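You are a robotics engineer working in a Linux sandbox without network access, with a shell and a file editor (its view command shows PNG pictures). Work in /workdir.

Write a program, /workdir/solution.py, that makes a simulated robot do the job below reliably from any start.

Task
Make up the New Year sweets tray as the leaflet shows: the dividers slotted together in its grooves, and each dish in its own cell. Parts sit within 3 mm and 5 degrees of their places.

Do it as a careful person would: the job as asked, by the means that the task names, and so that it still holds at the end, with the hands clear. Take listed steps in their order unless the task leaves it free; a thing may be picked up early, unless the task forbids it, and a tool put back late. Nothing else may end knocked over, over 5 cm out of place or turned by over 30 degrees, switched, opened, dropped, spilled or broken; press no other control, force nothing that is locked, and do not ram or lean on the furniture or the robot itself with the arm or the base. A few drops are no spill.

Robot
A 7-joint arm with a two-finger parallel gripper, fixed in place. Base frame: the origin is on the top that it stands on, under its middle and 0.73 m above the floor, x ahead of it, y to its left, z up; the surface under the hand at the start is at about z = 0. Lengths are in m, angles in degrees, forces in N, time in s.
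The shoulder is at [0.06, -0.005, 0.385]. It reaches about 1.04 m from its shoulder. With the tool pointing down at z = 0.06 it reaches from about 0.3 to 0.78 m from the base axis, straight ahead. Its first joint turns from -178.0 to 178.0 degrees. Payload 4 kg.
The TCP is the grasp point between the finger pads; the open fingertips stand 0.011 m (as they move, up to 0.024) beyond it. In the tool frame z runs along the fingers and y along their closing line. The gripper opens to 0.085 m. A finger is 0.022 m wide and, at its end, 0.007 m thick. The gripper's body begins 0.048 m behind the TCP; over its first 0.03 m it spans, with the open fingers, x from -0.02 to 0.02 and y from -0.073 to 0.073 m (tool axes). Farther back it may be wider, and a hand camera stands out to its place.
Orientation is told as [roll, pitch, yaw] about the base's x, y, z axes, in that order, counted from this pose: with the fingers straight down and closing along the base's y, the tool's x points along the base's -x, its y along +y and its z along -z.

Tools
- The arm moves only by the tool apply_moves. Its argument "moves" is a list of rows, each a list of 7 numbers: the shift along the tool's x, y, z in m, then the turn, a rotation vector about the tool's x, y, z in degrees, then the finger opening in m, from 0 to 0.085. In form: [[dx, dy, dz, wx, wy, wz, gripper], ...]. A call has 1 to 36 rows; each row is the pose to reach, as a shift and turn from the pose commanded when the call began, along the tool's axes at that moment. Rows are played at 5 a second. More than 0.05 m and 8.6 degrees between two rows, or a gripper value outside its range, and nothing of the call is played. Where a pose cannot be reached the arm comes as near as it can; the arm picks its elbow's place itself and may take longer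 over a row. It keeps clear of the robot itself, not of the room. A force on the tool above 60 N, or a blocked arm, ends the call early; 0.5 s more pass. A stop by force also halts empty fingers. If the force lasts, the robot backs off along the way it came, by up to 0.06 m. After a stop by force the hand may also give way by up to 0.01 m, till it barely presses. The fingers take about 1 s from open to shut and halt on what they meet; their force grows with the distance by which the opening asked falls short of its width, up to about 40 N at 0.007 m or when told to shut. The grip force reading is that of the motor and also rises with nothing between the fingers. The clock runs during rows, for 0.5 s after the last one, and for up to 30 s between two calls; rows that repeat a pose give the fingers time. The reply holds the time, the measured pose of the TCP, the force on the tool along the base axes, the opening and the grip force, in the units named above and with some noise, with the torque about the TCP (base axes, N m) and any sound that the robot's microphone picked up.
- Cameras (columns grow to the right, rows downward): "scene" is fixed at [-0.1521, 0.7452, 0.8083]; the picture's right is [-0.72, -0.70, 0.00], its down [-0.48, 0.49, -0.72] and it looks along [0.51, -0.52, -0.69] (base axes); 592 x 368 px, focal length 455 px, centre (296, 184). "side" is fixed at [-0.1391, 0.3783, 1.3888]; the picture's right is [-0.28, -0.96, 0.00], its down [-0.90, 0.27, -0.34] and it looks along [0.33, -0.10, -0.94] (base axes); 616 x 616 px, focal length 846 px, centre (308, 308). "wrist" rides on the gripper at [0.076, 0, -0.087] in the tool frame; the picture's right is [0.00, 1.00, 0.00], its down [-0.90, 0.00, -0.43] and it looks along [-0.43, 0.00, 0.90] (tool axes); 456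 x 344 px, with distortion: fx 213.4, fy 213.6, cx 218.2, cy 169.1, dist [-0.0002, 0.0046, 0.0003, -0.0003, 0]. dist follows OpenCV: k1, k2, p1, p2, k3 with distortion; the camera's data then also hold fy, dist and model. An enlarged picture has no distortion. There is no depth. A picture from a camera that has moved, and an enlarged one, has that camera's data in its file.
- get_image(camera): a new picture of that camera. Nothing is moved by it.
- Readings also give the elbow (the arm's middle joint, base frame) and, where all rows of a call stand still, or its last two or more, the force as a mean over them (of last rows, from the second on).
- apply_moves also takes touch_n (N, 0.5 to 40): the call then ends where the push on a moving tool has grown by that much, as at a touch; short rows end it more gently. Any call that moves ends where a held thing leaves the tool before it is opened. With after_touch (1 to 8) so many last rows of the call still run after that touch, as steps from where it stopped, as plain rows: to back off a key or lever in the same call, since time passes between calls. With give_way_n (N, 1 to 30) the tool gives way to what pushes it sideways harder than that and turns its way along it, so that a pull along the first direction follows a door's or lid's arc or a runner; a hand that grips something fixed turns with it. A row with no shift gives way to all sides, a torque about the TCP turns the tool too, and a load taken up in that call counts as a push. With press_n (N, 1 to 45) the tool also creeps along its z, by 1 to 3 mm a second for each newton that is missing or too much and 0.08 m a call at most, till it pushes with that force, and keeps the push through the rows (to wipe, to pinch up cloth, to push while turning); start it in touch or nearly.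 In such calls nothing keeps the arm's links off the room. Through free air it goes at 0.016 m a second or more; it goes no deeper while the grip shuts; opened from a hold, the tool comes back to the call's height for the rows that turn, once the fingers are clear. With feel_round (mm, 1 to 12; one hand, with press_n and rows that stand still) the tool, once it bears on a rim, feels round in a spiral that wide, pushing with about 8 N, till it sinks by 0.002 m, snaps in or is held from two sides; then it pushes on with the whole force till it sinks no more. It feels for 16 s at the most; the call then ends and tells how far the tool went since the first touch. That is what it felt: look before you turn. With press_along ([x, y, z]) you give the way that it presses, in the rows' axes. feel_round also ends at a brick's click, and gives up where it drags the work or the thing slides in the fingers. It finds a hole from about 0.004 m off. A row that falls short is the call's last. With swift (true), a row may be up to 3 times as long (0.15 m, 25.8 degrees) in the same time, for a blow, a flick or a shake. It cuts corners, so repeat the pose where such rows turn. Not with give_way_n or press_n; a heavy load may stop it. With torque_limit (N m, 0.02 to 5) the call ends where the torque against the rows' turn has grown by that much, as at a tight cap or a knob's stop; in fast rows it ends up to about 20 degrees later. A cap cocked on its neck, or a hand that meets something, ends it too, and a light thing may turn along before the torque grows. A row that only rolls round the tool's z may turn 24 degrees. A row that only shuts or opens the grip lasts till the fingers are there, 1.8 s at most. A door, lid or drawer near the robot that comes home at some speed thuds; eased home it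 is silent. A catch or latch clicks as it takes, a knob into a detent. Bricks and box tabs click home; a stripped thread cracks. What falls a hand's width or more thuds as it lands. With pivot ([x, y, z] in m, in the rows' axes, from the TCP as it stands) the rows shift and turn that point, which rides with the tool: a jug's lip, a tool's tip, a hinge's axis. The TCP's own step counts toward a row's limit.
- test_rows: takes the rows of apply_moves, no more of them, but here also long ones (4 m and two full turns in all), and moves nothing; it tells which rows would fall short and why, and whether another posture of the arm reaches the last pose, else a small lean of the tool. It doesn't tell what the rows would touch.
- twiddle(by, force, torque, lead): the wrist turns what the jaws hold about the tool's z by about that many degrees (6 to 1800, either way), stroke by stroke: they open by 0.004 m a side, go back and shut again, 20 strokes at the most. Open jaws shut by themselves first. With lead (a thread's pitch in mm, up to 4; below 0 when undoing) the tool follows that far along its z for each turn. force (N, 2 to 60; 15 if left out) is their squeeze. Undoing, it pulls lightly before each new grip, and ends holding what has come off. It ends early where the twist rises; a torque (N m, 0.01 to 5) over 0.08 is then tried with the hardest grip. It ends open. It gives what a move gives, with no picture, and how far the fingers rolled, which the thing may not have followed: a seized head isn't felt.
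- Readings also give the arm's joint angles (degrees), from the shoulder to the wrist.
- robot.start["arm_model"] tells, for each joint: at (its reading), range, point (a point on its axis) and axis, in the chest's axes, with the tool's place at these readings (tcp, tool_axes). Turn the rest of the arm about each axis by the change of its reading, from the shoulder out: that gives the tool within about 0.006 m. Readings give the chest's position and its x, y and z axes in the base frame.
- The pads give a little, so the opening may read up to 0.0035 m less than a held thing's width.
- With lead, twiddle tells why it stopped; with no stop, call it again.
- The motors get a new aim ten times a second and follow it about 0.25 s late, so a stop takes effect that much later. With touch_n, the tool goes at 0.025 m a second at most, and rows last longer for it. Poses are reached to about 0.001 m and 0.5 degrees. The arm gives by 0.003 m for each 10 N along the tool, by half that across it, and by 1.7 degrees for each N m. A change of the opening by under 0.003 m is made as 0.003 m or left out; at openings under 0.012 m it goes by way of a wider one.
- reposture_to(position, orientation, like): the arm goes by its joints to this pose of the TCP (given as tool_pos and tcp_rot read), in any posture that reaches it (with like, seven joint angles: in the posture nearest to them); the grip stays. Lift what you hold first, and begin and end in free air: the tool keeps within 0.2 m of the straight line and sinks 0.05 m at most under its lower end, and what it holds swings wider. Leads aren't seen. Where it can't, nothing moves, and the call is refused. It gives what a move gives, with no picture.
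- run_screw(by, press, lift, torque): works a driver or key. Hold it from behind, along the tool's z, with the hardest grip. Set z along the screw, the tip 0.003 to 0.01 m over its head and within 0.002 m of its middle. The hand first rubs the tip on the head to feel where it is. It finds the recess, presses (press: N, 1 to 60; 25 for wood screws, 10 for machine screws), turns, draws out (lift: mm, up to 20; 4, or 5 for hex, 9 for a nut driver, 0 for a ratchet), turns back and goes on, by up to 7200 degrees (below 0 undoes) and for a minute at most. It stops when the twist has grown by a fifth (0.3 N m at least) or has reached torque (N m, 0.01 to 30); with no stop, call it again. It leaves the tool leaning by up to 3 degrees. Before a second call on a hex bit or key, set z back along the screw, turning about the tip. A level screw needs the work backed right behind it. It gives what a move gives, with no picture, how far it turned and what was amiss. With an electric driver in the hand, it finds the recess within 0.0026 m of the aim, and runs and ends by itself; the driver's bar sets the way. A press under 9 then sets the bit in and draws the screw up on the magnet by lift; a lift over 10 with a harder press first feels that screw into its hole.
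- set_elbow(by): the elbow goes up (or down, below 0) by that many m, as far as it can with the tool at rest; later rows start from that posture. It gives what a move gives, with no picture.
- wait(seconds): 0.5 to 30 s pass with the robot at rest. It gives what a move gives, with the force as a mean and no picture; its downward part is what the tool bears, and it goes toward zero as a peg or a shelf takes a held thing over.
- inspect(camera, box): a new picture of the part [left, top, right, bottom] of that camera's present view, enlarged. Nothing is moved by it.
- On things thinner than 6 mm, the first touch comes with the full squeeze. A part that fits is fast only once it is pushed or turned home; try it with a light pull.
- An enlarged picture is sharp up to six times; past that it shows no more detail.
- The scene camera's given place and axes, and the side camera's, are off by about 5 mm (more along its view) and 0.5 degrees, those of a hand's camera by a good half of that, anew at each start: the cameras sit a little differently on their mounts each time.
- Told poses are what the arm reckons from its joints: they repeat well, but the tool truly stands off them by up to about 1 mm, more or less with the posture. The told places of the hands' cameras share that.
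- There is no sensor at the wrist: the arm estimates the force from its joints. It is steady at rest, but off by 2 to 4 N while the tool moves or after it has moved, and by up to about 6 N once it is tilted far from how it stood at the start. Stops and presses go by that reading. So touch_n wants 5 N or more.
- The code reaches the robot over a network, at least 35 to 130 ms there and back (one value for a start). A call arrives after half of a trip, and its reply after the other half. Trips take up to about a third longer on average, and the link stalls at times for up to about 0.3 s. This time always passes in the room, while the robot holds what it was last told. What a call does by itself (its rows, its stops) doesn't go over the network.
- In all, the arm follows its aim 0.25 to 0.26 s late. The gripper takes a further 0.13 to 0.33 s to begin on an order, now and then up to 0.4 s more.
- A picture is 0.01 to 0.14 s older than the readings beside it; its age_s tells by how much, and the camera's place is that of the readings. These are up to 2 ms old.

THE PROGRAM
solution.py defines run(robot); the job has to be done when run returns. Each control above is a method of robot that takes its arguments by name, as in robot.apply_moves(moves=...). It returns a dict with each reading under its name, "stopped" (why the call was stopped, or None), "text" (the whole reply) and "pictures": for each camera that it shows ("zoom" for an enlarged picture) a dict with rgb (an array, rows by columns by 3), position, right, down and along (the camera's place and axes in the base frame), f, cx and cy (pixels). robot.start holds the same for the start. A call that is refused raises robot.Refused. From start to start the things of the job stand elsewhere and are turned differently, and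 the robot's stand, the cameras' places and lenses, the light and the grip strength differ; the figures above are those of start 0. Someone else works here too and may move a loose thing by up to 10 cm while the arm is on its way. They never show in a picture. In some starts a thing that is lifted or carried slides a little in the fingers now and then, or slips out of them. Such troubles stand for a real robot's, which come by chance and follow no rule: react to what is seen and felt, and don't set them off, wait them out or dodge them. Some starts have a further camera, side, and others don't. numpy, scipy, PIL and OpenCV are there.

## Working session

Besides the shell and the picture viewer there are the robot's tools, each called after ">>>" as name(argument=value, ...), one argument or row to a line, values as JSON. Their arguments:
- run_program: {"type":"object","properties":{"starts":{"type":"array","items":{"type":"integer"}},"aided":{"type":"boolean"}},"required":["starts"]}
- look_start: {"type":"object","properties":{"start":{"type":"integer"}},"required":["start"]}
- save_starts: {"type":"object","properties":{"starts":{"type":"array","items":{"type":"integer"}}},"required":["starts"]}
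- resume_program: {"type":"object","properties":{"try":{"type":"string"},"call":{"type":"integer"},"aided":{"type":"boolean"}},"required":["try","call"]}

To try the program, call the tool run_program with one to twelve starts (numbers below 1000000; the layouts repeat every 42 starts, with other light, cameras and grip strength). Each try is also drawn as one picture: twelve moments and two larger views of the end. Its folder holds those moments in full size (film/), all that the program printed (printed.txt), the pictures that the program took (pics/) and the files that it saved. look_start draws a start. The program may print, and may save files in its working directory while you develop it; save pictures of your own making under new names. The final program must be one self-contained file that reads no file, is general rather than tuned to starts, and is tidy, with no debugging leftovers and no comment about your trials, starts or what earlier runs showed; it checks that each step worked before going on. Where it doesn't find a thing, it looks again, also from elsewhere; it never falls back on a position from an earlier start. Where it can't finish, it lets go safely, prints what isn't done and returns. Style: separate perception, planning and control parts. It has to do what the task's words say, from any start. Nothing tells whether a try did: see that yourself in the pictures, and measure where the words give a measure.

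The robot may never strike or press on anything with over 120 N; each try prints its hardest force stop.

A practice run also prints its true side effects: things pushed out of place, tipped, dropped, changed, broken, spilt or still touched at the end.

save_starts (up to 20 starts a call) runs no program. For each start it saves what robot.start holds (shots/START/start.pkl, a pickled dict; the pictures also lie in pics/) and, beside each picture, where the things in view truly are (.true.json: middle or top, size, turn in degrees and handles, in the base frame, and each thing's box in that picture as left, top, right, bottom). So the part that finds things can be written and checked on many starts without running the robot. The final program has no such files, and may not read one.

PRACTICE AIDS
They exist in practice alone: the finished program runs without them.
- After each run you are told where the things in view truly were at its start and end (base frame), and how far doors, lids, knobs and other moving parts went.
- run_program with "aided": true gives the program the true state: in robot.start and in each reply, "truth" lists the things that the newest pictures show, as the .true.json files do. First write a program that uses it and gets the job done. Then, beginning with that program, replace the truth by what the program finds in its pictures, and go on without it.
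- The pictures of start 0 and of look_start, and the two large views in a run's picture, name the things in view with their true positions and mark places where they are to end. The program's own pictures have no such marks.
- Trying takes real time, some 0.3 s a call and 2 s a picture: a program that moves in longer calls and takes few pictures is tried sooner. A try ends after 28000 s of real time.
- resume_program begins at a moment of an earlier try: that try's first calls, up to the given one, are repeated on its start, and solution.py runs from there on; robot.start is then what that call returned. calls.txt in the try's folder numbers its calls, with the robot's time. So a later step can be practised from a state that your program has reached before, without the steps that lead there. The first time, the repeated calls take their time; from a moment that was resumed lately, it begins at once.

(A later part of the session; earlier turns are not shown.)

```bash
cd /workdir && cat src/p0_header.py src/p1_geometry.py src/p2a_camera.py
```

```text
"""Makes up the New Year sweets tray as its leaflet shows."""

import itertools
from contextlib import suppress
from dataclasses import dataclass, field
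from functools import lru_cache, partial

import cv2
import numpy as np
from scipy import ndimage
from scipy.optimize import least_squares, linear_sum_assignment
from scipy.spatial.transform import Rotation

# The robot (m, degrees).
SHOULDER = np.array([0.06, 0.0, 0.385])
UPPER_ARM, FOREARM, TOOL_LENGTH = 0.421, 0.314, 0.31
MID_TWIST = -178.0  # the tool's yaw, counted from the arm's bearing, with the last joint centred
FULL_OPENING = 0.085
NEAREST_WRIST, FARTHEST_WRIST = 0.252, 0.715  # from the shoulder
CAMERA_PLACE = np.array([0.076, 0.0, -0.087])

TOLERANCE = 0.0022  # how far off its place a part may be measured

# The kit (m). Heights count from the table.
BOARD_SIZE = np.array([0.32, 0.86])
BOARD_TOP, BOARD_LIP = 0.012, 0.021
TRAY_SIZE = np.array([0.165, 0.24])
TRAY_WALL, TRAY_FLOOR, TRAY_RIM = 0.010, 0.024, 0.054
CELL_PITCH = 0.075
CELLS = CELL_PITCH * np.array([(x, y, 0) for x in (0.5, -0.5) for y in (1, 0, -1)])  # far row first, from the left
LONG, SHORT = 0.227, 0.152
DIVIDER_LENGTHS = (LONG, SHORT, SHORT)
DIVIDER_THICKNESS, DIVIDER_HEIGHT, DIVIDER_CHAMFER = 0.005, 0.030, 0.0015
RACK_FLOOR, RACK_HEIGHT = 0.004, 0.014
RACK_BLOCKS = {LONG: (0.082, 0.016, 0.036), SHORT: (0.05, 0.016, 0.06)}  # from the middle, along, across
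DISH_RADIUS, DISH_HEIGHT, DISH_WALL = 0.028, 0.044, 0.002
DISH_PROFILE = ((0.028, 0.022), (0.0273, -0.014), (0.022, -0.022))  # radius at height over the middle
LEAFLET_SIZE, LEAFLET_SLOPE = np.array([0.323, 0.42, 0.02]), 55.0
PANEL_SIZE = np.array([0.094, 0.139])  # the leaflet's drawing of the tray from above
PANEL_PLACE = np.array([-0.093, -0.126, 0.01])  # from the leaflet's middle: up its slope, to the left, to its face


# ----------------------------------------------------------------------------
# Geometry
# ----------------------------------------------------------------------------

UP = np.array([0.0, 0.0, 1.0])
TOOL_DOWN = np.diag([-1.0, 1.0, -1.0])


def unit(vector):
    vector = np.asarray(vector, float)
    return vector / np.maximum(np.linalg.norm(vector, axis=-1, keepdims=True), 1e-12)


def turn(rotation_vector):
    """The matrix of a rotation vector in degrees."""
    return Rotation.from_rotvec(rotation_vector, degrees=True).as_matrix()


def angle_between(start, end):
    return float(np.degrees(np.arctan2(np.linalg.norm(np.cross(start, end)), np.dot(start, end))))


def turn_between(start, end):
    """The shortest rotation vector, in degrees, that takes one direction to another."""
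    axis = np.cross(start, end)
    if np.linalg.norm(axis) < 1e-9:
        axis = np.cross(start, np.eye(3)[np.abs(start).argmin()])
    return unit(axis) * angle_between(start, end)


def heading(degrees):
    """The level direction at this angle from the base's x axis."""
    return np.array([np.cos(np.radians(degrees)), np.sin(np.radians(degrees)), 0.0])


def bearing(vector):
    """The angle of a vector about the vertical, in degrees."""
    return float(np.degrees(np.arctan2(vector[1], vector[0])))


def wrapped(angle, about=0.0, period=360.0):
    """The equivalent of an angle that lies nearest to another."""
    return about + (angle - about + period / 2) % period - period / 2


def level(point, height):
    return np.array([point[0], point[1], height])


def gap(first, second):
    """The level distance between two points."""
    return float(np.hypot(first[0] - second[0], first[1] - second[1]))


class Pose:
    """A pose of the tool: the TCP's place, a yaw that counts whole turns, and a lean."""

    def __init__(self, place, yaw, lean=(0.0, 0.0, 0.0)):
        self.place = np.array(place, float)
        self.yaw = float(yaw)
        self.lean = np.array(lean, float)
        self.axes = turn(self.lean) @ turn(UP * self.yaw) @ TOOL_DOWN

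    @classmethod
    def from_axes(cls, place, axes, twist=0.0):
        """The pose with these axes that winds the wrist nearest to the given twist."""
        lean = turn_between(-UP, axes[:, 2])
        pose = cls(place, bearing((turn(-lean) @ axes @ TOOL_DOWN)[:, 0]), lean)
        return cls(place, pose.yaw - pose.twist + wrapped(pose.twist, twist), lean)

    @property
    def tilt(self):
        return float(np.linalg.norm(self.lean))

    @property
    def reach(self):
        """The way from the shoulder to the wrist."""
        return self.place - TOOL_LENGTH * self.axes[:, 2] - SHOULDER

    @property
    def twist(self):
        """About how far the wrist's joints are wound from their middle."""
        return self.yaw - bearing(self.reach) - MID_TWIST

    def at(self, place):
        return Pose(place, self.yaw, self.lean)

    def shifted(self, shift):
        return self.at(self.place + shift)

    def backed(self, distance):
        return self.shifted(-distance * self.axes[:, 2])

    def at_height(self, height):
        return self.at(level(self.place, height))

    def toward(self, other, share):
        return Pose(self.place + share * (other.place - self.place),
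                    self.yaw + share * (other.yaw - self.yaw),
                    self.lean + share * (other.lean - self.lean))

    def swing_to(self, other):
        """A bound on the angle that the tool turns through on the way to another pose."""
        return abs(other.yaw - self.yaw) + float(np.linalg.norm(other.lean - self.lean))

    def to_base(self, points):
        return self.place + np.asarray(points) @ self.axes.T

    def to_own(self, points):
        return (np.asarray(points) - self.place) @ self.axes


def fingertip(opening):
    """How far the fingertips stand beyond the TCP; they swing forward on a link as they shut."""
    return 0.011 + np.sqrt(0.0572 ** 2 - (opening / 2 - 0.0053) ** 2) - 0.0434


@dataclass
class Body:
    """A rigid thing: its middle, its own axes as columns, and its extent along them."""
    centre: np.ndarray
    axes: np.ndarray
    size: np.ndarray

    @classmethod
    def standing(cls, centre, yaw, size):
        return cls(np.array(centre, float), turn(UP * yaw), np.array(size, float))

    @property
    def yaw(self):
        return bearing(self.axes[:, 0])

    @property
    def up(self):
        return self.axes[:, 2]

    @property
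    def tilt(self):
        return angle_between(self.up, UP)

    @property
    def roll(self):
        """How far the body is turned about its own x axis from standing."""
        return float(np.degrees(np.arctan2(self.axes[2, 1], self.axes[2, 2])))

    def to_base(self, points):
        return self.centre + np.asarray(points) @ self.axes.T

    def to_own(self, points):
        return (np.asarray(points) - self.centre) @ self.axes

    def corners(self, margin=0.0):
        return self.to_base(np.array(list(itertools.product((-1, 1), repeat=3))) * (self.size / 2 + margin))

    def moved(self, shift, rotation=np.eye(3)):
        """The body shifted, and turned about its middle, along the base's axes."""
        return Body(self.centre + shift, rotation @ self.axes, self.size)

    def rolled(self, angle, height=0.0):
        """The body turned about a line along its x axis, at this height over its middle."""
        axes = self.axes @ turn((angle, 0, 0))
        return Body(self.centre + height * (self.up - axes[:, 2]), axes, self.size)

    def carried(self, start, end):
        """Where the body goes when the tool or the body that bears it moves from one pose to another."""
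        return Body(end.to_base(start.to_own(self.centre)), end.axes @ start.axes.T @ self.axes, self.size)

    def box_distance(self, points):
        beyond = np.abs(self.to_own(points)) - self.size / 2
        return np.linalg.norm(np.maximum(beyond, 0), axis=-1) + np.minimum(beyond.max(axis=-1), 0)

    def cylinder_distance(self, points):
        own = self.to_own(points)
        beyond = np.stack([np.hypot(own[..., 0], own[..., 1]), np.abs(own[..., 2])], axis=-1) - self.size[1:] / 2
        return np.linalg.norm(np.maximum(beyond, 0), axis=-1) + np.minimum(beyond.max(axis=-1), 0)


def dish_at(centre, up=UP):
    """A dish with its mouth facing along up."""
    return Body(np.array(centre, float), turn(turn_between(UP, unit(up))),
                np.array([2 * DISH_RADIUS, 2 * DISH_RADIUS, DISH_HEIGHT]))


def circle(radius, height, count=48):
    angles = np.arange(count) * 2 * np.pi / count
    return np.stack([radius * np.cos(angles), radius * np.sin(angles), np.full(count, height)], axis=1)


def hand_parts(opening):
    """The gripper as tapered blocks in the tool frame, each an array of 2 x 2 x 2 corners."""
    half, tip = opening / 2, fingertip(opening)

    def block(half_width, front, back):
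        return np.array([[[(x, y, z) for x in (-half_width, half_width)] for y in (inner, outer)]
                         for inner, outer, z in (front, back)])

    finger = [block(0.011, (half, half + 0.007, tip), (half, half + 0.007, tip - 0.038)),
              block(0.008, (half, half + 0.0135, tip - 0.005), (half, half + 0.0145, tip - 0.040)),
              block(0.0195, (half, half + 0.016, tip - 0.037), (0.004, 0.024, -0.075)),
              block(0.014, (half + 0.01, half + 0.034, tip - 0.043), (0.02, 0.073, -0.075))]
    palm = block(0.018, (-0.02, 0.02, -0.052), (-0.045, 0.045, -0.078))
    return finger + [part * [1, -1, 1] for part in finger] + [palm]


# ----------------------------------------------------------------------------
# Perception: pictures, colours and outlines
# ----------------------------------------------------------------------------

WOOD_CHROMA = np.array([0.08, -0.28])

# Hue (degrees), its tolerance, and the band of saturation, in the chroma plane of View.tones.
# A dish's glossy wall takes on some of the board's colour; its lip doesn't.
PAINTS = {
    "wood": (-74, 16, 0.17, 0.44),
    "red": (-4, 15, 0.40, 3.0),
    "orange": (-58, 12, 0.50, 3.0),
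    "cream": (-79, 18, 0.13, 0.70),
    "pea": (-120, 20, 0.25, 3.0),
    "yellow": (-77, 13, 0.46, 3.0), "yellow lip": (-83, 16, 0.40, 3.0),
    "green": (-130, 34, 0.20, 3.0), "green lip": (-150, 26, 0.22, 3.0),
    "blue": (114, 30, 0.14, 3.0), "blue lip": (130, 28, 0.16, 3.0),
    "purple": (50, 25, 0.18, 3.0), "purple lip": (67, 20, 0.22, 3.0),
    "pink": (4, 28, 0.17, 0.50), "pink lip": (26, 28, 0.13, 0.55),
}
# Each dish, named by its colour, with the colour of its sweets.
SWEETS = {"yellow": "cream", "green": "white", "white": "red",
          "blue": "orange", "pink": "pea", "purple": "cream"}
# The chroma of each dish's filling as the leaflet prints it.
PRINTS = {"yellow": (0.13, -0.42), "green": (0.06, -0.02), "white": (0.87, -0.04),
          "blue": (0.50, -0.65), "pink": (-0.18, -0.54), "purple": (0.09, -0.30)}


def ramp(value, middle, width):
    """A soft step from 0 to 1."""
    return np.clip(0.5 + (value - middle) / width, 0.0, 1.0)


def likeness(tones, colour):
    """How well tones match a named colour, from 0 to 1."""
    saturation, light = np.hypot(tones[..., 0], tones[..., 1]), tones[..., 2]
    if colour in ("white", "white lip"):
        return ramp(saturation, 0.17, -0.08) * ramp(light, -0.42, 0.25)
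    if colour == "black":
        return ramp(saturation, 0.2, -0.1) * ramp(light, -0.3, -0.4)
    hue, tolerance, least, most = PAINTS[colour]
    off_hue = np.abs(wrapped(np.degrees(np.arctan2(tones[..., 1], tones[..., 0])) - hue))
    return (ramp(off_hue, tolerance, -0.6 * tolerance)
            * ramp(saturation, least, 0.04 + 0.2 * least) * ramp(saturation, most, -0.12))


def log_tones(rgb):
    """Two chroma values and a lightness for each colour; a tint of the light only shifts them."""
    logs = np.log(np.asarray(rgb, np.float32) + 8)
    return np.stack([logs[..., 0] - logs[..., 1], logs[..., 2] - logs[..., 1], logs.mean(axis=-1)], axis=-1)


def sample(image, pixels):
    """The image's values at places between its pixels."""
    if image.ndim == 3:
        return np.stack([sample(image[..., k], pixels) for k in range(image.shape[2])], axis=-1)
    return ndimage.map_coordinates(image, [pixels[..., 1], pixels[..., 0]], order=1, mode="nearest")


@dataclass
class Calibration:
    """What a camera is off by: its mount (a shift and a turn in its own axes) and the tones of grey."""
    mount: np.ndarray = field(default_factory=lambda: np.zeros(6))
    grey: np.ndarray = field(default_factory=lambda: np.array([0.03, -0.03, 5.0]))


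def camera_of(picture):
    """The camera as a picture's data tell it, with right, down and along as its axes."""
    left, _, right = np.linalg.svd(np.stack([picture[key] for key in ("right", "down", "along")], axis=1))
    return Body(np.array(picture["position"], float), left @ right, np.zeros(3))


class View:
    """A picture with its camera. For the wrist camera, hand is the tool's pose and opening."""

    def __init__(self, picture, camera, calibration, hand=None):
        self.rgb = picture["rgb"].astype(np.float32)
        self.camera, self.calibration, self.hand = camera, calibration, hand
        self.size = np.array(self.rgb.shape[1::-1])
        self.focal = np.array([picture["f"], picture.get("fy", picture["f"])])
        self.centre = np.array([picture["cx"], picture["cy"]]) - 0.5
        self.remount(calibration.mount)
        self.hidden = self._hand_mask()
        self.maps = {}

    def remount(self, mount):
        self.place = self.camera.to_base(mount[:3])
        self.axes = self.camera.axes @ Rotation.from_rotvec(mount[3:]).as_matrix()

    def _hand_mask(self):
        mask = np.zeros(self.rgb.shape[:2], np.uint8)
        if self.hand:
            pose, opening = self.hand
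            slack = 0.001 if self.calibration.mount.any() else 0.005
            for part in hand_parts(opening):
                corners = part.reshape(-1, 3)
                corners = corners + slack * np.sign(corners - corners.mean(axis=0))
                cv2.fillConvexPoly(mask, cv2.convexHull(self.project(pose.to_base(corners)).astype(np.int32)), 1)
        return mask > 0

    def project(self, points):
        local = (np.asarray(points) - self.place) @ self.axes
        return self.centre + self.focal * local[..., :2] / np.maximum(local[..., 2:], 1e-3)

    def rays(self, pixels):
        flat = (np.asarray(pixels) - self.centre) / self.focal
        return unit(np.concatenate([flat, np.ones_like(flat[..., :1])], axis=-1) @ self.axes.T)

    def pixel_size(self, points):
        return np.maximum((points - self.place) @ self.axes[:, 2], 1e-3) / self.focal[0]

    def shows(self, pixels):
        """Whether pixels lie in the picture and clear of the hand."""
        index = np.clip(pixels, 0, self.size - 1).round().astype(int)
        inside = np.all((pixels >= 1) & (pixels <= self.size - 2), axis=-1)
        return inside & ~self.hidden[index[..., 1], index[..., 0]]

    def tones(self, rgb):
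        return log_tones(rgb) - self.calibration.grey

    def colour_map(self, colour):
        if colour not in self.maps:
            tones = self.tones(cv2.GaussianBlur(self.rgb, (0, 0), 0.6))
            self.maps[colour] = likeness(tones, colour).astype(np.float32)
        return self.maps[colour]


@dataclass
class Contour:
    """Points on a line round a body, in its own frame, each with a point a little ahead; the body lies to the left.

    The line is the body's edge or, where it has a width, the middle of a narrow band on the body's top.
    """
    points: np.ndarray
    ahead: np.ndarray
    colour: str
    width: float = 0.0


class Outline:
    """Where one view shows a body's contour, looking across it by a span to either side."""

    def __init__(self, view, body, contour, span):
        points = body.to_base(contour.points)
        pixels, scale = view.project(points), view.pixel_size(points)
        along = unit(view.project(body.to_base(contour.ahead)) - pixels)
        normals = np.stack([-along[:, 1], along[:, 0]], axis=1)
        pixel = float(np.median(scale))
        step = max(0.5, span / pixel / 30)
        if contour.width:
            brim = contour.points + contour.width / 2 * unit(np.cross(contour.ahead - contour.points, UP))
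            side = np.maximum(np.abs(np.sum((view.project(body.to_base(brim)) - pixels) * normals, axis=1)), 1.0)
        else:
            side = np.full(len(points), max(1.6, 0.0009 / pixel, 2 * step))
        count = int(np.ceil((span / pixel + side.max()) / step))
        offsets = np.arange(-count, count + 1) * step
        lines = pixels[:, None] + offsets[:, None] * normals[:, None]
        spread = max(1.0, 0.0004 / pixel) * along[:, None]
        rgb = np.mean([sample(view.rgb, lines + k * spread) for k in (-1, 0, 1)], axis=0)
        clear = view.shows(lines).astype(float)

        def aside(values, way):
            places = np.indices(values.shape, dtype=float)
            places[1] += way * side[:, None] / step
            return ndimage.map_coordinates(values, places, order=1)

        slope = ndimage.gaussian_filter1d(rgb, max(1.0, 0.9 / step), axis=1, order=1) / step
        contrast, member = np.sqrt(np.linalg.norm(slope, axis=-1)), likeness(view.tones(rgb), contour.colour)
        if contour.width:
            contrast = (aside(contrast, -1) + aside(contrast, 1)) / 2
        else:
            member = np.maximum(aside(member, -1) - 0.8 * aside(member, 1), 0)
        usable = aside(clear, -1) * aside(clear, 1) > 0.99
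        shifts, scores = best_peaks(contrast, member * usable * (1 - 0.5 * (offsets / offsets[-1]) ** 2))
        found = usable[:, count] & (scores > 0.4)
        self.view, self.in_view = view, int(usable[:, count].sum())
        self.points, self.normals, self.scale = contour.points[found], normals[found], scale[found]
        self.edges = (pixels + (shifts - count)[:, None] * step * normals)[found]

    def misses(self, body):
        """How far, in m, each edge lies off the body's contour."""
        return np.sum((self.edges - self.view.project(body.to_base(self.points))) * self.normals, axis=1) * self.scale


def best_peaks(curves, weights):
    """For each curve, the place of its best peak between the samples, and that peak's weighted height."""
    before, after = np.roll(curves, 1, axis=1), np.roll(curves, -1, axis=1)
    scores = curves * weights * ((curves >= before) & (curves > after))
    best = np.arange(len(curves)), scores.argmax(axis=1)
    fine = 0.5 * (after - before)[best] / np.maximum((2 * curves - before - after)[best], 1e-6)
    return best[1] + np.clip(fine, -1, 1), scores[best]


def outlines_of(views, body, contours_of, span):
    return [Outline(view, body, contour, span) for view in views for contour in contours_of(body, view)
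            if len(contour.points)]


def fit_body(views, body, contours_of, freedom, spans, frame=np.eye(3)):
    """Fits a body to its outlines, searching less widely each time.

    freedom holds about how far it may be shifted (m) and turned (degrees) along the frame's axes.
    Gives the body and the share of its visible outline that the pictures bear out.
    """
    freedom = np.asarray(freedom, float)
    free = np.flatnonzero(freedom)

    def placed(values):
        change = np.zeros(6)
        change[free] = values * freedom[free]
        return body.moved(frame @ change[:3], turn(frame @ change[3:]))

    def misses(values):
        fitted = placed(values)
        return np.concatenate([outline.misses(fitted) for outline in outlines])

    def costs(values, noise):
        off = misses(values) / noise
        return np.append(np.sign(off) * np.sqrt(np.log1p(off ** 2)), 0.5 * values)

    values = np.zeros(len(free))
    for span in spans:
        outlines = outlines_of(views, placed(values), contours_of, span)
        if sum(len(outline.points) for outline in outlines) < 8:
            return body, 0.0
        values = least_squares(costs, values, args=(span / 5,), max_nfev=15).x
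    tolerance = max(0.0004, 0.7 * max(view.pixel_size(body.centre) for view in views))
    agreed = np.sum(np.abs(misses(values)) < tolerance)
    return placed(values), float(agreed / max(sum(outline.in_view for outline in outlines), 20))


def straight_edges(corners, counts, inset):
    """Points along the sides of a polygon, and points a little ahead of them."""
    points, ahead = [], []
    for start, end, count in zip(corners, np.roll(corners, -1, axis=0), counts):
        length = np.linalg.norm(end - start)
        margin = min(inset, 0.3 * length)
        distances = np.linspace(margin, length - margin, count)[:, None]
        points.append(start + distances * (end - start) / length)
        ahead.append(start + (distances + 0.001) * (end - start) / length)
    return np.concatenate(points), np.concatenate(ahead)


def facing_away(points, ahead, eye):
    """Those points of a top face's edges whose side faces are turned away from the eye."""
    hidden = np.sum((eye - points) * np.cross(unit(ahead - points), UP), axis=1) < -0.004
    return points[hidden], ahead[hidden]


def top_corners(size):
    return np.array([[1, -1, 1], [1, 1, 1], [-1, 1, 1], [-1, -1, 1]]) * np.asarray(size) / 2


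def silhouette(points, eye, count):
    """Evenly spread points on the outline of a convex body as seen from the eye, and points ahead."""
    sight = turn(turn_between(UP, unit(points.mean(axis=0) - eye)))
    local = (points - eye) @ sight
    flat = local[:, :2] / local[:, 2:]
    ring = cv2.convexHull(flat.astype(np.float32), clockwise=True, returnPoints=False)[:, 0]
    ring = np.append(ring, ring[0])
    length = np.append(0, np.cumsum(np.linalg.norm(np.diff(flat[ring], axis=0), axis=1)))
    stations = (np.arange(count) + 0.5) / count * length[-1]
    return [np.stack([np.interp(at, length, points[ring, k]) for k in range(3)], axis=1)
            for at in (stations, stations + 0.1 / count * length[-1])]
```

```bash
cd /workdir && cat src/p2b_things.py src/p2c_dishes.py
```

```text
# ----------------------------------------------------------------------------
# Perception: the things of the job
# ----------------------------------------------------------------------------

class Plan:
    """The table within the arm's reach, seen from above on a grid."""

    STEP = 0.004
    GRID = np.stack(np.meshgrid(np.arange(0.0, 0.72, STEP), np.arange(-0.6, 1.0, STEP), indexing="ij"), axis=-1)

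    @classmethod
    def points(cls, height):
        return np.dstack([cls.GRID, np.full(cls.GRID.shape[:2], height)])

    @classmethod
    def near(cls, point, distance):
        return np.linalg.norm(cls.GRID - point[:2], axis=-1) < distance

    @classmethod
    def paint(cls, views, colour, height, shift=0.0):
        """The colour's likeness at this height, mostly from the views that look down most steeply."""
        points = cls.points(height) + (shift, shift, 0)
        total, weights = np.zeros((2,) + points.shape[:2], np.float32)
        for view in views:
            pixels = view.project(points)
            weight = view.shows(pixels) * unit(view.place - points)[..., 2] ** 12
            total += weight * sample(view.colour_map(colour), pixels)
            weights += weight
        return total / np.maximum(weights, 1e-12)

    @classmethod
    def mean_over(cls, values, size, yaw, hole=(0.0, 0.0)):
        """The mean of the values over a turned rectangle, less a hole, about each place."""
        reach = int(np.hypot(*size) / 2 / cls.STEP) + 2
        offsets = np.stack(np.meshgrid(*[np.arange(-reach, reach + 1) * cls.STEP] * 2, indexing="ij"), axis=-1)
        own = np.abs(offsets @ turn(UP * yaw)[:2, :2])
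        outer, inner = (ramp(own, np.array(s) / 2, -cls.STEP).prod(axis=-1) * any(s) for s in (size, hole))
        kernel = (outer - inner).astype(np.float32)
        return cv2.filter2D(values, -1, kernel / kernel.sum(), borderType=cv2.BORDER_CONSTANT)

    @classmethod
    def best(cls, score_at, yaws):
        """The highest score over all places and these yaws, with its place and yaw."""
        found = []
        for yaw in yaws:
            score = score_at(yaw)
            index = np.unravel_index(score.argmax(), score.shape)
            found.append((float(score[index]), cls.GRID[index], float(yaw)))
        return max(found, key=lambda item: item[0])


def spot_tray(view):
    """The tray, roughly: a red floor in a dark frame."""
    red, black = (Plan.paint([view], colour, TRAY_RIM) for colour in ("red", "black"))
    inner = TRAY_SIZE - 2 * TRAY_WALL

    def score_at(yaw):
        return (Plan.mean_over(red, inner, yaw) - Plan.mean_over(red, TRAY_SIZE + 0.03, yaw, TRAY_SIZE)
                + 0.5 * Plan.mean_over(black, TRAY_SIZE, yaw, inner))

    score, place, yaw = Plan.best(score_at, np.arange(-90, 90, 5))
    if score < 0.6:
        return None
    height = TRAY_RIM - BOARD_TOP
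    return Body.standing(level(place, TRAY_RIM - height / 2), yaw, np.append(TRAY_SIZE, height))


def tray_contours(tray, view):
    """The outer edges of the rim that stand out against the board."""
    rim = straight_edges(top_corners(tray.size), (40, 28, 40, 28), 0.006)
    return [Contour(*facing_away(*rim, tray.to_own(view.place)), "black")]


def fit_tray(views, tray, spans=(0.004, 0.002)):
    return fit_body(views, tray, tray_contours, (spans[0], spans[0], 0, 0, 0, 2), spans)


def balance_colours(views, tray, calibration):
    """Takes the tones of grey from the wood round the tray."""
    ring = tray.to_base(straight_edges(top_corners(tray.size + 0.06), (40,) * 4, 0.0)[0])
    ring[:, 2] = BOARD_TOP
    tones = np.concatenate([log_tones(sample(view.rgb, view.project(ring)[view.shows(view.project(ring))]))
                            for view in views])
    calibration.grey = np.median(tones, axis=0) - np.append(WOOD_CHROMA, -0.1)


def calibrate(views, tray, calibration):
    """Finds the wrist camera's mount together with the tray, from views of it from several sides."""
    spread = np.array([0.003] * 3 + [0.005] * 3 + [0.02, 0.02, 3.0])

    def placed(values):
        change = values * spread
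        for view in views:
            view.remount(change[:6])
        return tray.moved(np.append(change[6:8], 0), turn(UP * change[8]))

    def misses(values):
        fitted = placed(values)
        return np.concatenate([outline.misses(fitted) for outline in outlines])

    values = np.zeros(9)
    for span in (0.014, 0.006, 0.003, 0.002):
        outlines = outlines_of(views, placed(values), tray_contours, span)
        values = least_squares(lambda v: np.append(misses(v) / (span / 8), 2 * v), values, loss="soft_l1").x
    if np.sum(np.abs(misses(values)) < 0.0007) < 0.6 * max(sum(o.in_view for o in outlines), 200):
        return None
    calibration.mount = values[:6] * spread[:6]
    return placed(values)


def find_board(views, tray):
    """The board: pale wood on the dark table."""
    wood = Plan.paint(views, "wood", BOARD_TOP)

    def score_at(yaw):
        return (Plan.mean_over(wood, BOARD_SIZE, yaw, BOARD_SIZE - 0.05)
                - Plan.mean_over(wood, BOARD_SIZE + 0.05, yaw, BOARD_SIZE))

    score, place, yaw = Plan.best(score_at, tray.yaw + np.arange(-90, 90, 3))
    if score < 0.35:
        return None
    board = Body.standing(level(place, BOARD_TOP / 2), yaw, np.append(BOARD_SIZE, BOARD_TOP))
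    contour = Contour(*straight_edges(top_corners(board.size), (60, 30, 60, 30), 0.01), "wood")
    return fit_body(views, board, lambda *_: [contour], (0.01, 0.01, 0, 0, 0, 2), (0.012, 0.006))[0]


def spot_divider(views, length, free):
    """The likeliest standing divider of this length where the plan is free; None where there is none."""
    top = BOARD_TOP + RACK_FLOOR + DIVIDER_HEIGHT
    red = np.max([Plan.paint(views, "red", top - 0.003, shift) for shift in (-0.0015, 0, 0.0015)], axis=0)
    red = (red * free).astype(np.float32)

    def score_at(yaw):
        middle = Plan.mean_over(red, (0.6 * length, 0.008), yaw)
        ends = Plan.mean_over(red, (length, 0.008), yaw, (0.6 * length, 0.008))
        return (np.minimum(middle, ends) - Plan.mean_over(red, (length + 0.04, 0.008), yaw, (length, 0.008))
                - Plan.mean_over(red, (length, 0.07), yaw, (length, 0.045)))

    findings = []
    for _ in range(3):
        score, place, yaw = Plan.best(score_at, np.arange(-90, 90, 3))
        guess = Body.standing(level(place, top - DIVIDER_HEIGHT / 2), yaw, (length, DIVIDER_THICKNESS, DIVIDER_HEIGHT))
        red[guess.box_distance(Plan.points(guess.centre[2])) < 0.02] = 0
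        divider, share = fit_body(views, guess, divider_contours, (0.005, 0.005, 0, 0, 0, 3), (0.008, 0.004))
        findings.append((score * share, divider))
    certainty, divider = max(findings, key=lambda finding: finding[0])
    return divider if certainty > 0.15 else None


def rack_under(divider):
    """The two blocks that a divider stands in."""
    offset, *size = RACK_BLOCKS[divider.size[0]]
    return [Body.standing(level(divider.to_base((side * offset, 0, 0)), BOARD_TOP + RACK_HEIGHT / 2), divider.yaw,
                          (*size, RACK_HEIGHT)) for side in (-1, 1)]


def divider_contours(divider, view):
    """The top of a divider as a band, and those of its ends that stand out against the ground."""
    length, width, height = divider.size
    middle = np.linspace((0.005 - length / 2, 0, height / 2), (length / 2 - 0.005, 0, height / 2), 80)
    ends = straight_edges(top_corners(divider.size - (DIVIDER_CHAMFER, 0, 0)), (6, 0, 6, 0), 0.002)
    return [Contour(middle, middle + (0.001, 0, 0), "red", width),
            Contour(*facing_away(*ends, divider.to_own(view.place)), "red")]


def fit_divider(views, divider):
    """A standing divider as close views show it, set square in its rack where it all but is so; else None."""
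    divider, share = fit_body(views, divider, divider_contours, (0.006, 0.006, 0.003, 0, 3, 3),
                              (0.008, 0.003, 0.0015), divider.axes)
    racked = BOARD_TOP + RACK_FLOOR + DIVIDER_HEIGHT / 2
    if divider.tilt < 2 and abs(divider.centre[2] - racked) < 0.0025:
        divider = Body.standing(level(divider.centre, racked), divider.yaw, divider.size)
    return divider if share > 0.6 else None


def find_leaflet(view):
    """The leaflet, placed by the black frame of its drawing of the tray from above."""
    green = cv2.GaussianBlur(view.rgb[..., 1], (0, 0), 0.7)
    paper = cv2.dilate(green, np.ones((9, 9), np.uint8))
    rise = np.sin(np.radians(LEAFLET_SLOPE))
    heights = rise * (LEAFLET_SIZE[0] / 2 + PANEL_PLACE[0] + PANEL_SIZE[0] / 2 * np.array([-1, -1, 1, 1]))
    for darkness in (0.5, 0.4, 0.6, 0.3):
        for outline in cv2.findContours((green < darkness * paper).astype(np.uint8),
                                        cv2.RETR_LIST, cv2.CHAIN_APPROX_SIMPLE)[0]:
            corners = cv2.approxPolyDP(outline, 0.02 * cv2.arcLength(outline, True), True)[:, 0]
            if len(corners) != 4:
                continue
            for first in range(4):
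                rays = view.rays(np.roll(corners, first, axis=0))
                points = view.place + rays * ((heights - view.place[2]) / np.minimum(rays[:, 2], -0.01))[:, None]
                sides = np.roll(points, -1, axis=0) - points
                if (np.abs(np.linalg.norm(sides, axis=1) / np.tile(PANEL_SIZE[::-1], 2) - 1).max() < 0.1
                        and np.abs(unit(sides[0] - sides[2]) @ unit(sides[1] - sides[3])) < 0.1
                        and abs(angle_between(sides[1] - sides[3], UP) + LEAFLET_SLOPE - 90) < 12):
                    across = bearing(sides[0] - sides[2]) + 90
                    axes = turn(UP * wrapped(across, bearing(sides[1]), 180)) @ turn([0, -LEAFLET_SLOPE, 0])
                    return Body(points.mean(axis=0) - axes @ PANEL_PLACE, axes, LEAFLET_SIZE)
    return None


def read_leaflet(view, leaflet):
    """The colour of the dish that the leaflet shows in each of CELLS, or None where it is unclear."""
    def tones_at(points):
        return log_tones(sample(view.rgb, view.project(leaflet.to_base(PANEL_PLACE + points))).mean(axis=-2))

    border = straight_edges(top_corners(np.append(PANEL_SIZE + 0.009, 0)), (10,) * 4, 0.0)[0]
    disc = np.concatenate([circle(radius, 0, 24) for radius in (0.004, 0.008, 0.011)])
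    drawn = tones_at(CELLS[:, None] * PANEL_SIZE[1] / TRAY_SIZE[1] + disc) - tones_at(border)
    costs = np.linalg.norm(drawn[:, None, :2] - np.array(list(PRINTS.values())), axis=-1)
    cells, dishes = linear_sum_assignment(costs ** 2)
    return [list(PRINTS)[k] for k in dishes] if costs[cells, dishes].max() < 0.4 else None


DISH_HULL = np.concatenate([circle(radius, height) for radius, height in DISH_PROFILE])


def dish_contours(colour, dish, view):
    """A dish's lip where the view shows it well; else its silhouette, which the glossy wall makes less sure."""
    eye = dish.to_own(view.place)
    slant = angle_between(unit(eye - UP * DISH_HEIGHT / 2), UP)
    if max(slant, dish.tilt) < 60 and view.pixel_size(dish.centre) < 0.4 * DISH_WALL:
        lip = circle(DISH_RADIUS - DISH_WALL / 2, DISH_HEIGHT / 2, 72)
        return [Contour(lip, lip @ turn(-UP), colour + " lip", DISH_WALL)]
    return [Contour(*silhouette(DISH_HULL, eye, 72), colour)]


def dish_patches():
    """Points on a dish with their normals and areas, and which of them are sweets."""
    top = DISH_HEIGHT / 2
    rings = [(DISH_RADIUS, height, 10, 0, 0.0025) for height in (-0.012, 0.002, 0.016)]
    rings += [(DISH_RADIUS - 0.001, top, 16, 1, 0.0006), (0.015, -top, 6, -1, 0.0018),
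              (0.007, top - 0.004, 4, 1, 0.0005), (0.016, top - 0.004, 8, 1, 0.001)]
    points, normals, areas = [], [], []
    for radius, height, count, facing, area in rings:
        ring = circle(radius, height, count) @ turn(UP * height * 1000)
        points.append(ring)
        normals.append(np.tile(UP * facing, (count, 1)) if facing else unit(ring * [1, 1, 0]))
        areas.append(np.full(count, area / count))
    points = np.concatenate(points)
    return points, np.concatenate(normals), np.concatenate(areas), np.arange(len(points)) >= len(points) - 12


def dish_scores(views, colour, centres, up):
    """How well the views show a dish's colours, and not beyond it, at each of these places."""
    own, normals, areas, sweets = dish_patches()
    axes = dish_at(np.zeros(3), up).axes
    points = centres[:, None] + own @ axes.T
    total, seen = np.zeros((2, len(centres)))
    for view in views:
        paint, pixels = view.colour_map(colour), view.project(points)
        facing = np.sum(unit(view.place - points) * (normals @ axes.T), axis=-1)
        weight = areas * np.maximum(facing - 0.15, 0) * view.shows(pixels)
        match = sample(paint, pixels)
        filling = sample(view.colour_map(SWEETS[colour]), pixels[:, sweets])
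        match[:, sweets] = np.maximum(0.7 * filling, 0.3 * match[:, sweets])
        around = sample(paint, view.project(centres[:, None] + circle(0.045, 0, 12) @ view.axes.T)).mean(axis=1)
        total += np.sum(weight * (match - around[:, None]), axis=1)
        seen += weight.sum(axis=1)
    return total / np.maximum(seen, 0.0012)


def dish_stances():
    """The ways that a dish may rest, also on other things: where its mouth faces, and its middle's height."""
    tilts = {0: 1, 20: 6, 50: 8, 90: 12, 135: 8, 180: 1}  # each in so many directions
    for rise, (tilt, count) in itertools.product((0.0, 0.02, 0.04), tilts.items()):
        for angle in np.arange(count) * 360 / count:
            yield turn(tilt * heading(angle)) @ UP, rise + (DISH_RADIUS if 30 < tilt < 150 else DISH_HEIGHT / 2)


def dish_candidates(views, colour, allowed, count):
    """The places on the plan where a dish's colours stand out most."""
    wall, sweets = (Plan.paint(views, name, 0.045) for name in (colour, SWEETS[colour]))
    wall = Plan.mean_over(wall, (0.07, 0.07), 0) - Plan.mean_over(wall, (0.12, 0.12), 0, (0.1, 0.1))
    score = np.maximum(wall, 0) * (0.4 + Plan.mean_over(sweets, (0.035, 0.035), 0)) * allowed
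    peaks = np.argwhere((score == ndimage.maximum_filter(score, 11)) & (score > 0.01))
    return [Plan.GRID[tuple(index)] for index in sorted(peaks, key=lambda index: -score[tuple(index)])[:count]]


def fit_dish(views, dish, colour, spans=(0.008, 0.004, 0.002, 0.0012)):
    return fit_body(views, dish, partial(dish_contours, colour), (0.01, 0.01, 0.008, 20, 20, 0), spans, dish.axes)


def settled(views, dish, colour, support):
    """A fitted dish, set square on the ground where it all but stands or lies on it."""
    ground = float(support(dish.centre[:2]))
    if dish.tilt < 9 and abs(dish.centre[2] - ground - DISH_HEIGHT / 2) < 0.006:
        dish, spin = dish_at(level(dish.centre, ground + DISH_HEIGHT / 2)), 0
    elif abs(dish.tilt - 90) < 9 and abs(dish.centre[2] - ground - DISH_RADIUS) < 0.006:
        dish, spin = dish_at(level(dish.centre, ground + DISH_RADIUS), level(dish.up, 0)), 5
    else:
        return dish
    return fit_body(views, dish, partial(dish_contours, colour), (0.004, 0.004, 0, 0, 0, spin), (0.003, 0.0015))[0]


def dish_guesses(views, colour, place, support):
    """Poses for a dish near a place on the plan: upright on the ground first, then the others from the likeliest."""
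    places = place + np.array(list(itertools.product(np.arange(-0.02, 0.021, 0.005), repeat=2)))
    ground = support(places)

    def best(up, height):
        centres = np.column_stack([places, ground + height])
        scores = dish_scores(views, colour, centres, up)
        return scores.max(), dish_at(centres[scores.argmax()], up)

    first, *others = dish_stances()
    yield best(*first)
    yield from sorted(itertools.starmap(best, others), key=lambda guess: -guess[0])


def dish_findings(views, colour, allowed, support, tries):
    """Dishes of this colour that the views may show where the plan allows, as (certainty, dish).

    At each place so many poses are tried at the most.
    """
    for place in dish_candidates(views, colour, allowed, 3):
        for score, guess in itertools.islice(dish_guesses(views, colour, place, support), tries):
            if score > 0.1:
                dish, share = fit_dish(views, guess, colour)
                yield share * dish_scores(views, colour, dish.centre[None], dish.up)[0], dish
                if share > 0.65:
                    break


def spot_dishes(views, allowed, support, known, roughly=False):
    """The dishes that the views show apart from the known ones, by colour; allowed tells where to look for each."""
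    tries, least = (3, 0.1) if roughly else (20, 0.25)
    findings = [(certainty, colour, dish) for colour, plan in allowed.items()
                for certainty, dish in dish_findings(views, colour, plan, support, tries) if certainty > least]
    dishes = {}
    for _, colour, dish in sorted(findings, key=lambda finding: -finding[0]):
        if colour not in dishes and all(np.linalg.norm(dish.centre - other.centre) > 0.036
                                        for other in (*known, *dishes.values())):
            dishes[colour] = dish
    return {colour: settled(views, dish, colour, support) for colour, dish in dishes.items()}
```

```bash
cd /workdir && cat src/p2d_fallen.py src/p4_control.py
```

```text
class EdgeView:
    """The edges of red things in a view, less those of known boxes.

    An edge is a complex number: its size goes up to 1, and its angle is twice that of the edge's normal.
    """

    def __init__(self, view, known):
        self.view = view
        logs = cv2.GaussianBlur(np.log(view.rgb + 20), (0, 0), 0.7)
        down, right = np.gradient(logs, axis=(0, 1))
        edges = np.sum((right + 1j * down) ** 2, axis=-1)
        edges /= ndimage.maximum_filter(np.abs(edges), 5) + 0.04 ** 2
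        wanted = cv2.dilate(view.colour_map("red"), np.ones((5, 5), np.uint8)) * ~view.hidden
        for box in known:
            pixels = view.project(box.corners()).round().astype(int)
            for first, second in itertools.combinations(range(8), 2):
                if first ^ second in (1, 2, 4):
                    cv2.line(wanted, pixels[first], pixels[second], 0.3, 2)
        self.edges = np.pad((edges * wanted)[1:-1, 1:-1], 1)

    def support(self, points, directions):
        """How well the view bears out edges through these points along these directions."""
        pixels = self.view.project(points)
        along = (self.view.project(points + 0.001 * directions) - pixels) @ (1, 1j)
        return np.maximum(-np.real(sample(self.edges, pixels) * np.exp(-2j * np.angle(along))), 0)

    def sight_planes(self, count):
        """The normals of the planes through the camera and the strongest straight lines."""
        rows, columns = np.nonzero(np.abs(self.edges) > 0.3)
        pixels, edges = np.column_stack([columns, rows]) - self.view.centre, self.edges[rows, columns]
        angles, reach = np.radians(np.arange(0, 180, 0.5)), int(self.view.size.sum() + self.view.centre.sum())
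        normals = np.column_stack([np.cos(angles), np.sin(angles)])
        votes = np.array([np.bincount((pixels @ normal + reach).round().astype(int),
                                      np.maximum(np.real(edges * np.exp(-2j * angle)), 0) ** 3, 2 * reach)
                          for angle, normal in zip(angles, normals)])
        votes *= votes == ndimage.maximum_filter(votes, (9, 5))
        best, offsets = np.unravel_index(np.argsort(-votes, axis=None)[:count], votes.shape)
        return unit(np.column_stack([normals[best] * self.view.focal, reach - offsets]) @ self.view.axes.T)


def long_edges(edge_views, length, middle, count):
    """The likeliest straight edges of this length near a point, as their middles and directions."""
    centres, directions = [], []
    for (one, planes), (other, others) in itertools.combinations(
            [(seen.view.place, seen.sight_planes(20)) for seen in edge_views], 2):
        for first, second in itertools.product(planes, others):
            direction = unit(np.cross(first, second))
            if abs(first @ second) < 0.985 and abs(direction[2]) < 0.6:
                directions.append(direction)
                centres.append(np.linalg.solve([first, second, direction],
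                                               [first @ one, second @ other, direction @ middle]))
    directions = np.reshape(directions, (-1, 1, 3))
    points = np.reshape(centres, (-1, 1, 3)) + np.arange(-0.25, 0.25, 0.004)[:, None] * directions
    support = sum(seen.support(points, directions) for seen in edge_views) * (np.abs(points[..., 2] - 0.05) < 0.055)
    scores = ndimage.uniform_filter1d(support, int(length / 0.004), axis=1, mode="constant")
    return [(points[k, scores[k].argmax()], directions[k, 0]) for k in np.argsort(-scores.max(axis=1))[:count]]


def divider_scores(edge_views, size, centres, axes):
    """How well the views bear out a divider's edges and colour in each of these poses."""
    signs = list(itertools.product((-1, 1), repeat=2))
    own = np.array([(x, y, z) for y, z in signs for x in np.linspace(-0.93, 0.93, 12)]
                   + [(x, y, z) for x, y in signs for z in np.linspace(-0.7, 0.7, 4)])
    bounds = np.trunc(own)  # the two faces that meet at each point
    points = centres[:, None] + np.einsum("nij,mj->nmi", axes, own * size / 2)
    inside = centres[:, None] + np.einsum("nij,mj->nmi", axes, own[:24] * size / 2 * (1, 0, 0.6))
    directions = np.einsum("nij,mj->nmi", axes, 1 - np.abs(bounds))
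    total = 0.0
    for seen in edge_views:
        eyes = np.einsum("nij,ni->nj", axes, seen.view.place - centres)
        facing = np.any(eyes[:, None] * bounds > size / 2, axis=-1)
        red = sample(seen.view.colour_map("red"), seen.view.project(inside)).mean(axis=1)
        total += np.sum(seen.support(points, directions) * facing, axis=1) / facing.sum(axis=1) * (0.3 + 0.7 * red)
    return total / len(edge_views)


def refine_divider(edge_views, divider, spread=1.0):
    """Climbs to the pose that the views bear out best by trying poses round it. Gives its score and the divider."""
    spread = spread * np.array([0.01, 0.0015, 0.0015, 8.0, 1.0, 1.0])
    noise = np.random.default_rng(0)
    for narrowing in np.geomspace(1, 0.15, 12):
        changes = noise.normal(size=(120, 6)) * spread * narrowing * (noise.random((120, 6)) < 0.6)
        centres, axes = divider.to_base(changes[:, :3]), divider.axes @ turn(changes[:, 3:])
        scores = divider_scores(edge_views, divider.size, centres, axes)
        change = changes[np.argsort(-scores)[:4]].mean(axis=0)
        divider = Body(divider.to_base(change[:3]), divider.axes @ turn(change[3:]), divider.size)
    return scores.max(), divider


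def right_way_up(views, divider):
    """The divider with its z axis toward the edge that belongs on top, as its notches tell."""
    stations, side = ((-CELL_PITCH / 2, CELL_PITCH / 2), 1) if divider.size[0] == LONG else ((0.0,), -1)
    evidence = 0.0
    for view, way in itertools.product(views, (-1, 1)):
        face = np.sign(divider.to_own(view.place)[1]) * DIVIDER_THICKNESS / 2
        strips = [[[(station + shift, face, way * height) for height in (0.005, 0.008, 0.011)]
                   for shift in np.arange(-0.009, 0.0091, 0.001)] for station in stations]
        tones = np.log(sample(view.rgb, view.project(divider.to_base(strips))) + 20).mean(axis=2)
        bends = np.linalg.norm(tones[:, 6:-6] - (tones[:, :-12] + tones[:, 12:]) / 2, axis=-1).max(axis=1)
        evidence += way * bends.min() * unit(divider.to_own(view.place))[1] ** 2
    return divider if evidence * side > 0 else divider.rolled(180)


def squared(views, divider):
    """A found divider the right way round, and set square where it all but stands or lies flat."""
    lean = wrapped(divider.roll, period=180)
    if abs(lean) < 30:
        divider = divider.rolled(lean - divider.roll)
        return divider.rolled(-lean, DIVIDER_HEIGHT / 2) if abs(lean) < 14 else divider
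    divider = right_way_up(views, divider)
    slope = wrapped(divider.roll, period=90)
    return divider.rolled(-slope) if abs(slope) < 10 else divider


def spot_fallen_divider(views, length, middle, known):
    """A divider in any pose near a point and clear of the known boxes; None where the views show none."""
    edge_views = [EdgeView(view, known) for view in views]
    size = np.array([length, DIVIDER_THICKNESS, DIVIDER_HEIGHT])
    guesses = []
    for centre, direction in long_edges(edge_views, length, middle, 30):
        across = unit(np.cross(UP, direction))
        rolls = turn(np.outer(np.arange(0, 360, 10), direction))
        axes = np.tile(rolls @ np.column_stack([direction, across, np.cross(direction, across)]), (2, 1, 1))
        corners = np.repeat([(0, -1, 1), (0, 1, 1)], len(rolls), axis=0) * size / 2
        centres = centre - np.einsum("nij,nj->ni", axes, corners)
        scores = divider_scores(edge_views, size, centres, axes)
        guesses.append((scores.max(), Body(centres[scores.argmax()], axes[scores.argmax()], size)))

    def is_clear(divider):
        spine = divider.to_base(np.linspace(-size / 2, size / 2, 20) * (1, 0, 0))
        return divider.centre[2] > 0 and all(np.mean(box.box_distance(spine) < 0) < 0.25 for box in known)

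    guesses = [guess for _, guess in sorted(guesses, key=lambda guess: -guess[0]) if is_clear(guess)]
    findings = [refine_divider(edge_views, guess) for guess in guesses[:8]]
    score, divider = max(findings, key=lambda finding: finding[0] * is_clear(finding[1]), default=(0, None))
    return squared(views, divider) if score > 0.2 else None


# ----------------------------------------------------------------------------
# Control
# ----------------------------------------------------------------------------

class Setback(Exception):
    """A step didn't work out."""


def require(condition, trouble):
    if not condition:
        raise Setback(trouble)


def call(robot, control, **arguments):
    """Uses one of the robot's controls; a refusal is a setback."""
    try:
        return getattr(robot, control)(**arguments)
    except robot.Refused as refusal:
        raise Setback(f"the robot refused a step ({refusal})") from refusal


class Arm:
    """Moves the tool through poses of the base frame."""

    MAX_ROWS = 32
    CALL_SWING = 150.0
    ROW_SWING = 7.5

    def __init__(self, robot):
        self.robot = robot
        self.reading = robot.start
        self.opening = min(self.width, FULL_OPENING)
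        self.aim = self.pose  # the pose last commanded, as well as it is known

    @property
    def pose(self):
        """The measured pose, with the yaw counted as far round as the wrist's joints stand."""
        place = np.array(self.reading["tool_pos"])
        axes = Rotation.from_euler("xyz", self.reading["tcp_rot"], degrees=True).as_matrix() @ TOOL_DOWN
        joints = self.reading["joint angles"]
        return Pose.from_axes(place, axes, twist=joints[4] + joints[6])

    @property
    def width(self):
        return self.reading["grip_width"]

    def _steps(self, poses, step, swing):
        steps, last = [], self.aim
        for pose in poses:
            count = max(np.linalg.norm(pose.place - last.place) / step, last.swing_to(pose) / swing, 1)
            count = int(np.ceil(count - 1e-6))
            steps += [last.toward(pose, k / count) for k in range(1, count + 1)]
            last = pose
        return steps

    def _rows(self, steps):
        start, rows, last = self.aim, [], np.zeros(3)
        for pose in steps:
            swing = Rotation.from_matrix(start.axes.T @ pose.axes).as_rotvec(degrees=True)
            last = min(swing, swing - 360 * unit(swing), key=lambda other: np.linalg.norm(other - last))
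            rows.append([float(value) for value in (*start.to_own(pose.place), *last, self.opening)])
        return rows

    def move(self, *poses, step=0.04, opening=None, rest=1, **options):
        """Goes through the poses in straight lines, with options of apply_moves. Tells whether it got there."""
        if opening is not None:
            self.opening = float(np.clip(opening, 0.0, FULL_OPENING))
        steps = self._steps(poses, step, self.ROW_SWING)
        while steps:
            batch = list(itertools.takewhile(lambda pose: self.aim.swing_to(pose) <= self.CALL_SWING,
                                             steps[:self.MAX_ROWS]))
            steps = steps[len(batch):]
            rows = self._rows(batch)
            self.reading = call(self.robot, "apply_moves", moves=rows + rows[-1:] * (0 if steps else rest), **options)
            reached = self.pose
            if (self.reading["stopped"] or np.linalg.norm(reached.place - batch[-1].place) > 0.004
                    or reached.swing_to(batch[-1]) > 2.0):
                self.aim = reached
                return False
            self.aim = batch[-1].toward(reached, 0.3)
        return True

    def grip(self, opening):
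        """Sets the fingers' opening where the tool stands, and gives the width that they reach."""
        self.move(self.aim, opening=opening, rest=2)
        return self.width

    def raise_elbow(self):
        """Brings the elbow back up where it has drifted aside."""
        sag = SHOULDER[2] + upper_arm(self.pose)[2] - self.reading["elbow"][2]
        if sag > 0.04:
            self.reading = call(self.robot, "set_elbow", by=float(sag))
            self.aim = self.pose

    def unwind(self):
        """Goes back to the start by the joints, where the wrist has bent back or wound itself up."""
        joints, start = self.reading["joint angles"], self.robot.start
        if joints[5] < -20 or max(abs(joints[2]), abs(joints[4])) > 110:
            self.move(self.aim.at_height(start["tool_pos"][2]))
            self.reading = call(self.robot, "reposture_to", position=list(start["tool_pos"]),
                                orientation=list(start["tcp_rot"]), like=list(start["joint angles"]))
            self.aim = self.pose

    def can_follow(self, *poses):
        rows = self._rows(self._steps(poses, 0.5, 60.0))
        return "every row is in reach" in call(self.robot, "test_rows", moves=rows)["text"]


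class Eyes:
    """Takes pictures with the wrist camera, whose place is reckoned from the tool's so that the two always agree."""

    def __init__(self, robot, arm):
        self.robot, self.arm = robot, arm
        self.calibration = Calibration()
        self.first_picture, self.first_pose = robot.start["pictures"]["wrist"], arm.pose

    def look(self, points=None):
        """The present view, enlarged on these points if any are given."""
        pose = self.arm.pose
        camera = camera_of(self.first_picture).carried(self.first_pose, pose)
        lens = View(self.first_picture, camera, self.calibration)
        scale, middle = 1.0, lens.size / 2
        if points is not None:
            pixels = np.clip(lens.project(points), 0, lens.size)
            scale = np.clip(np.max(np.ptp(pixels, axis=0) / lens.size), 0.2, 1.0)
            middle = (pixels.min(axis=0) + pixels.max(axis=0)) / 2
        corner = np.clip(middle - scale * lens.size / 2, 0, (1 - scale) * lens.size)
        box = [int(value) for value in (*corner, *(corner + scale * lens.size))]
        picture = call(self.robot, "inspect", camera="wrist", box=box)["pictures"]["zoom"]
        return View(picture, camera, self.calibration, (pose, self.arm.width))

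    def look_at(self, body, margin):
        return self.look(body.corners(margin))


class Hand:
    """Takes, carries and sets down parts, and keeps track of the one that it holds."""

    def __init__(self, arm, scene):
        self.arm, self.scene = arm, scene
        self.name = None  # of the held part
        self.load = self.grasp = self.width = None

    @property
    def held(self):
        """The part in the fingers, as it stands now."""
        body, pose = self.load
        return body.carried(pose, self.arm.pose)

    @held.setter
    def held(self, body):
        self.load = (body, self.arm.pose)

    def move(self, *poses, **options):
        """Moves as the arm does, and makes sure that the held part is still there."""
        reached = self.arm.move(*poses, **options)
        if self.name is not None and self.arm.width < self.width - 0.003:
            self.scene.things[self.name], self.name = self.held, None
            raise Setback("it slipped out of the fingers")
        return reached

    def travel(self, pose, opening=None):
        """Goes to a pose over everything, allowing for a held part that hangs askew."""
        cargo = ()
        if self.name is None:
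            self.arm.raise_elbow()
        else:
            cargo = self.arm.pose.to_own(self.held.corners(0.1 * self.held.size[0]))
        require(self.move(*route(self.scene, self.arm.aim, pose, cargo), opening=opening), "the way was blocked")

    def take(self, name, grasp, thickness):
        """Goes the last stretch to a grasp, and lifts the part."""
        self.scene.missed.append(grasp)
        require(self.move(grasp, step=0.005, touch_n=10), "the fingers met something on their way to it")
        self.lift(name, thickness)

    def feel_down(self, pose):
        """Goes the last stretch to a pose with the fingertips just over the ground, feeling for that ground."""
        self.scene.missed.append(pose)
        self.move(pose.backed(0.008), step=0.005, touch_n=10)
        if not self.move(pose.backed(-0.003), step=0.002, touch_n=6):
            require(pose.to_own(self.arm.pose.place)[2] > -0.003, "the fingers met something on their way to it")
            self.move(self.arm.aim.backed(0.002))

    def lift(self, name, thickness):
        """Shuts the fingers on a part and lifts it."""
        self.width = self.arm.grip(thickness - 0.01)
        require(abs(self.width - thickness) < 0.0035, "the fingers didn't get hold of it")
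        self.name, self.held, self.grasp = name, self.scene.things.pop(name), self.arm.pose
        self.scene.placed.discard(name)
        self.scene.missed.clear()
        self.move(leaned_into_reach(self.arm.aim.shifted(UP * 0.05)), step=0.015)
        require(self.arm.pose.place[2] > self.grasp.place[2] + 0.03, "it didn't come up")

    def let_go(self, opening):
        """Opens the fingers and draws them back."""
        self.scene.things[self.name], self.name = self.held, None
        self.arm.grip(opening)
        self.arm.move(self.arm.aim.backed(APPROACH), step=0.01)

    def put_back(self):
        """Sets the held part down where it was taken from."""
        self.travel(self.grasp.shifted(UP * 0.05))
        self.move(self.grasp, step=0.004, touch_n=7)
        self.let_go(self.width + 0.008)
```

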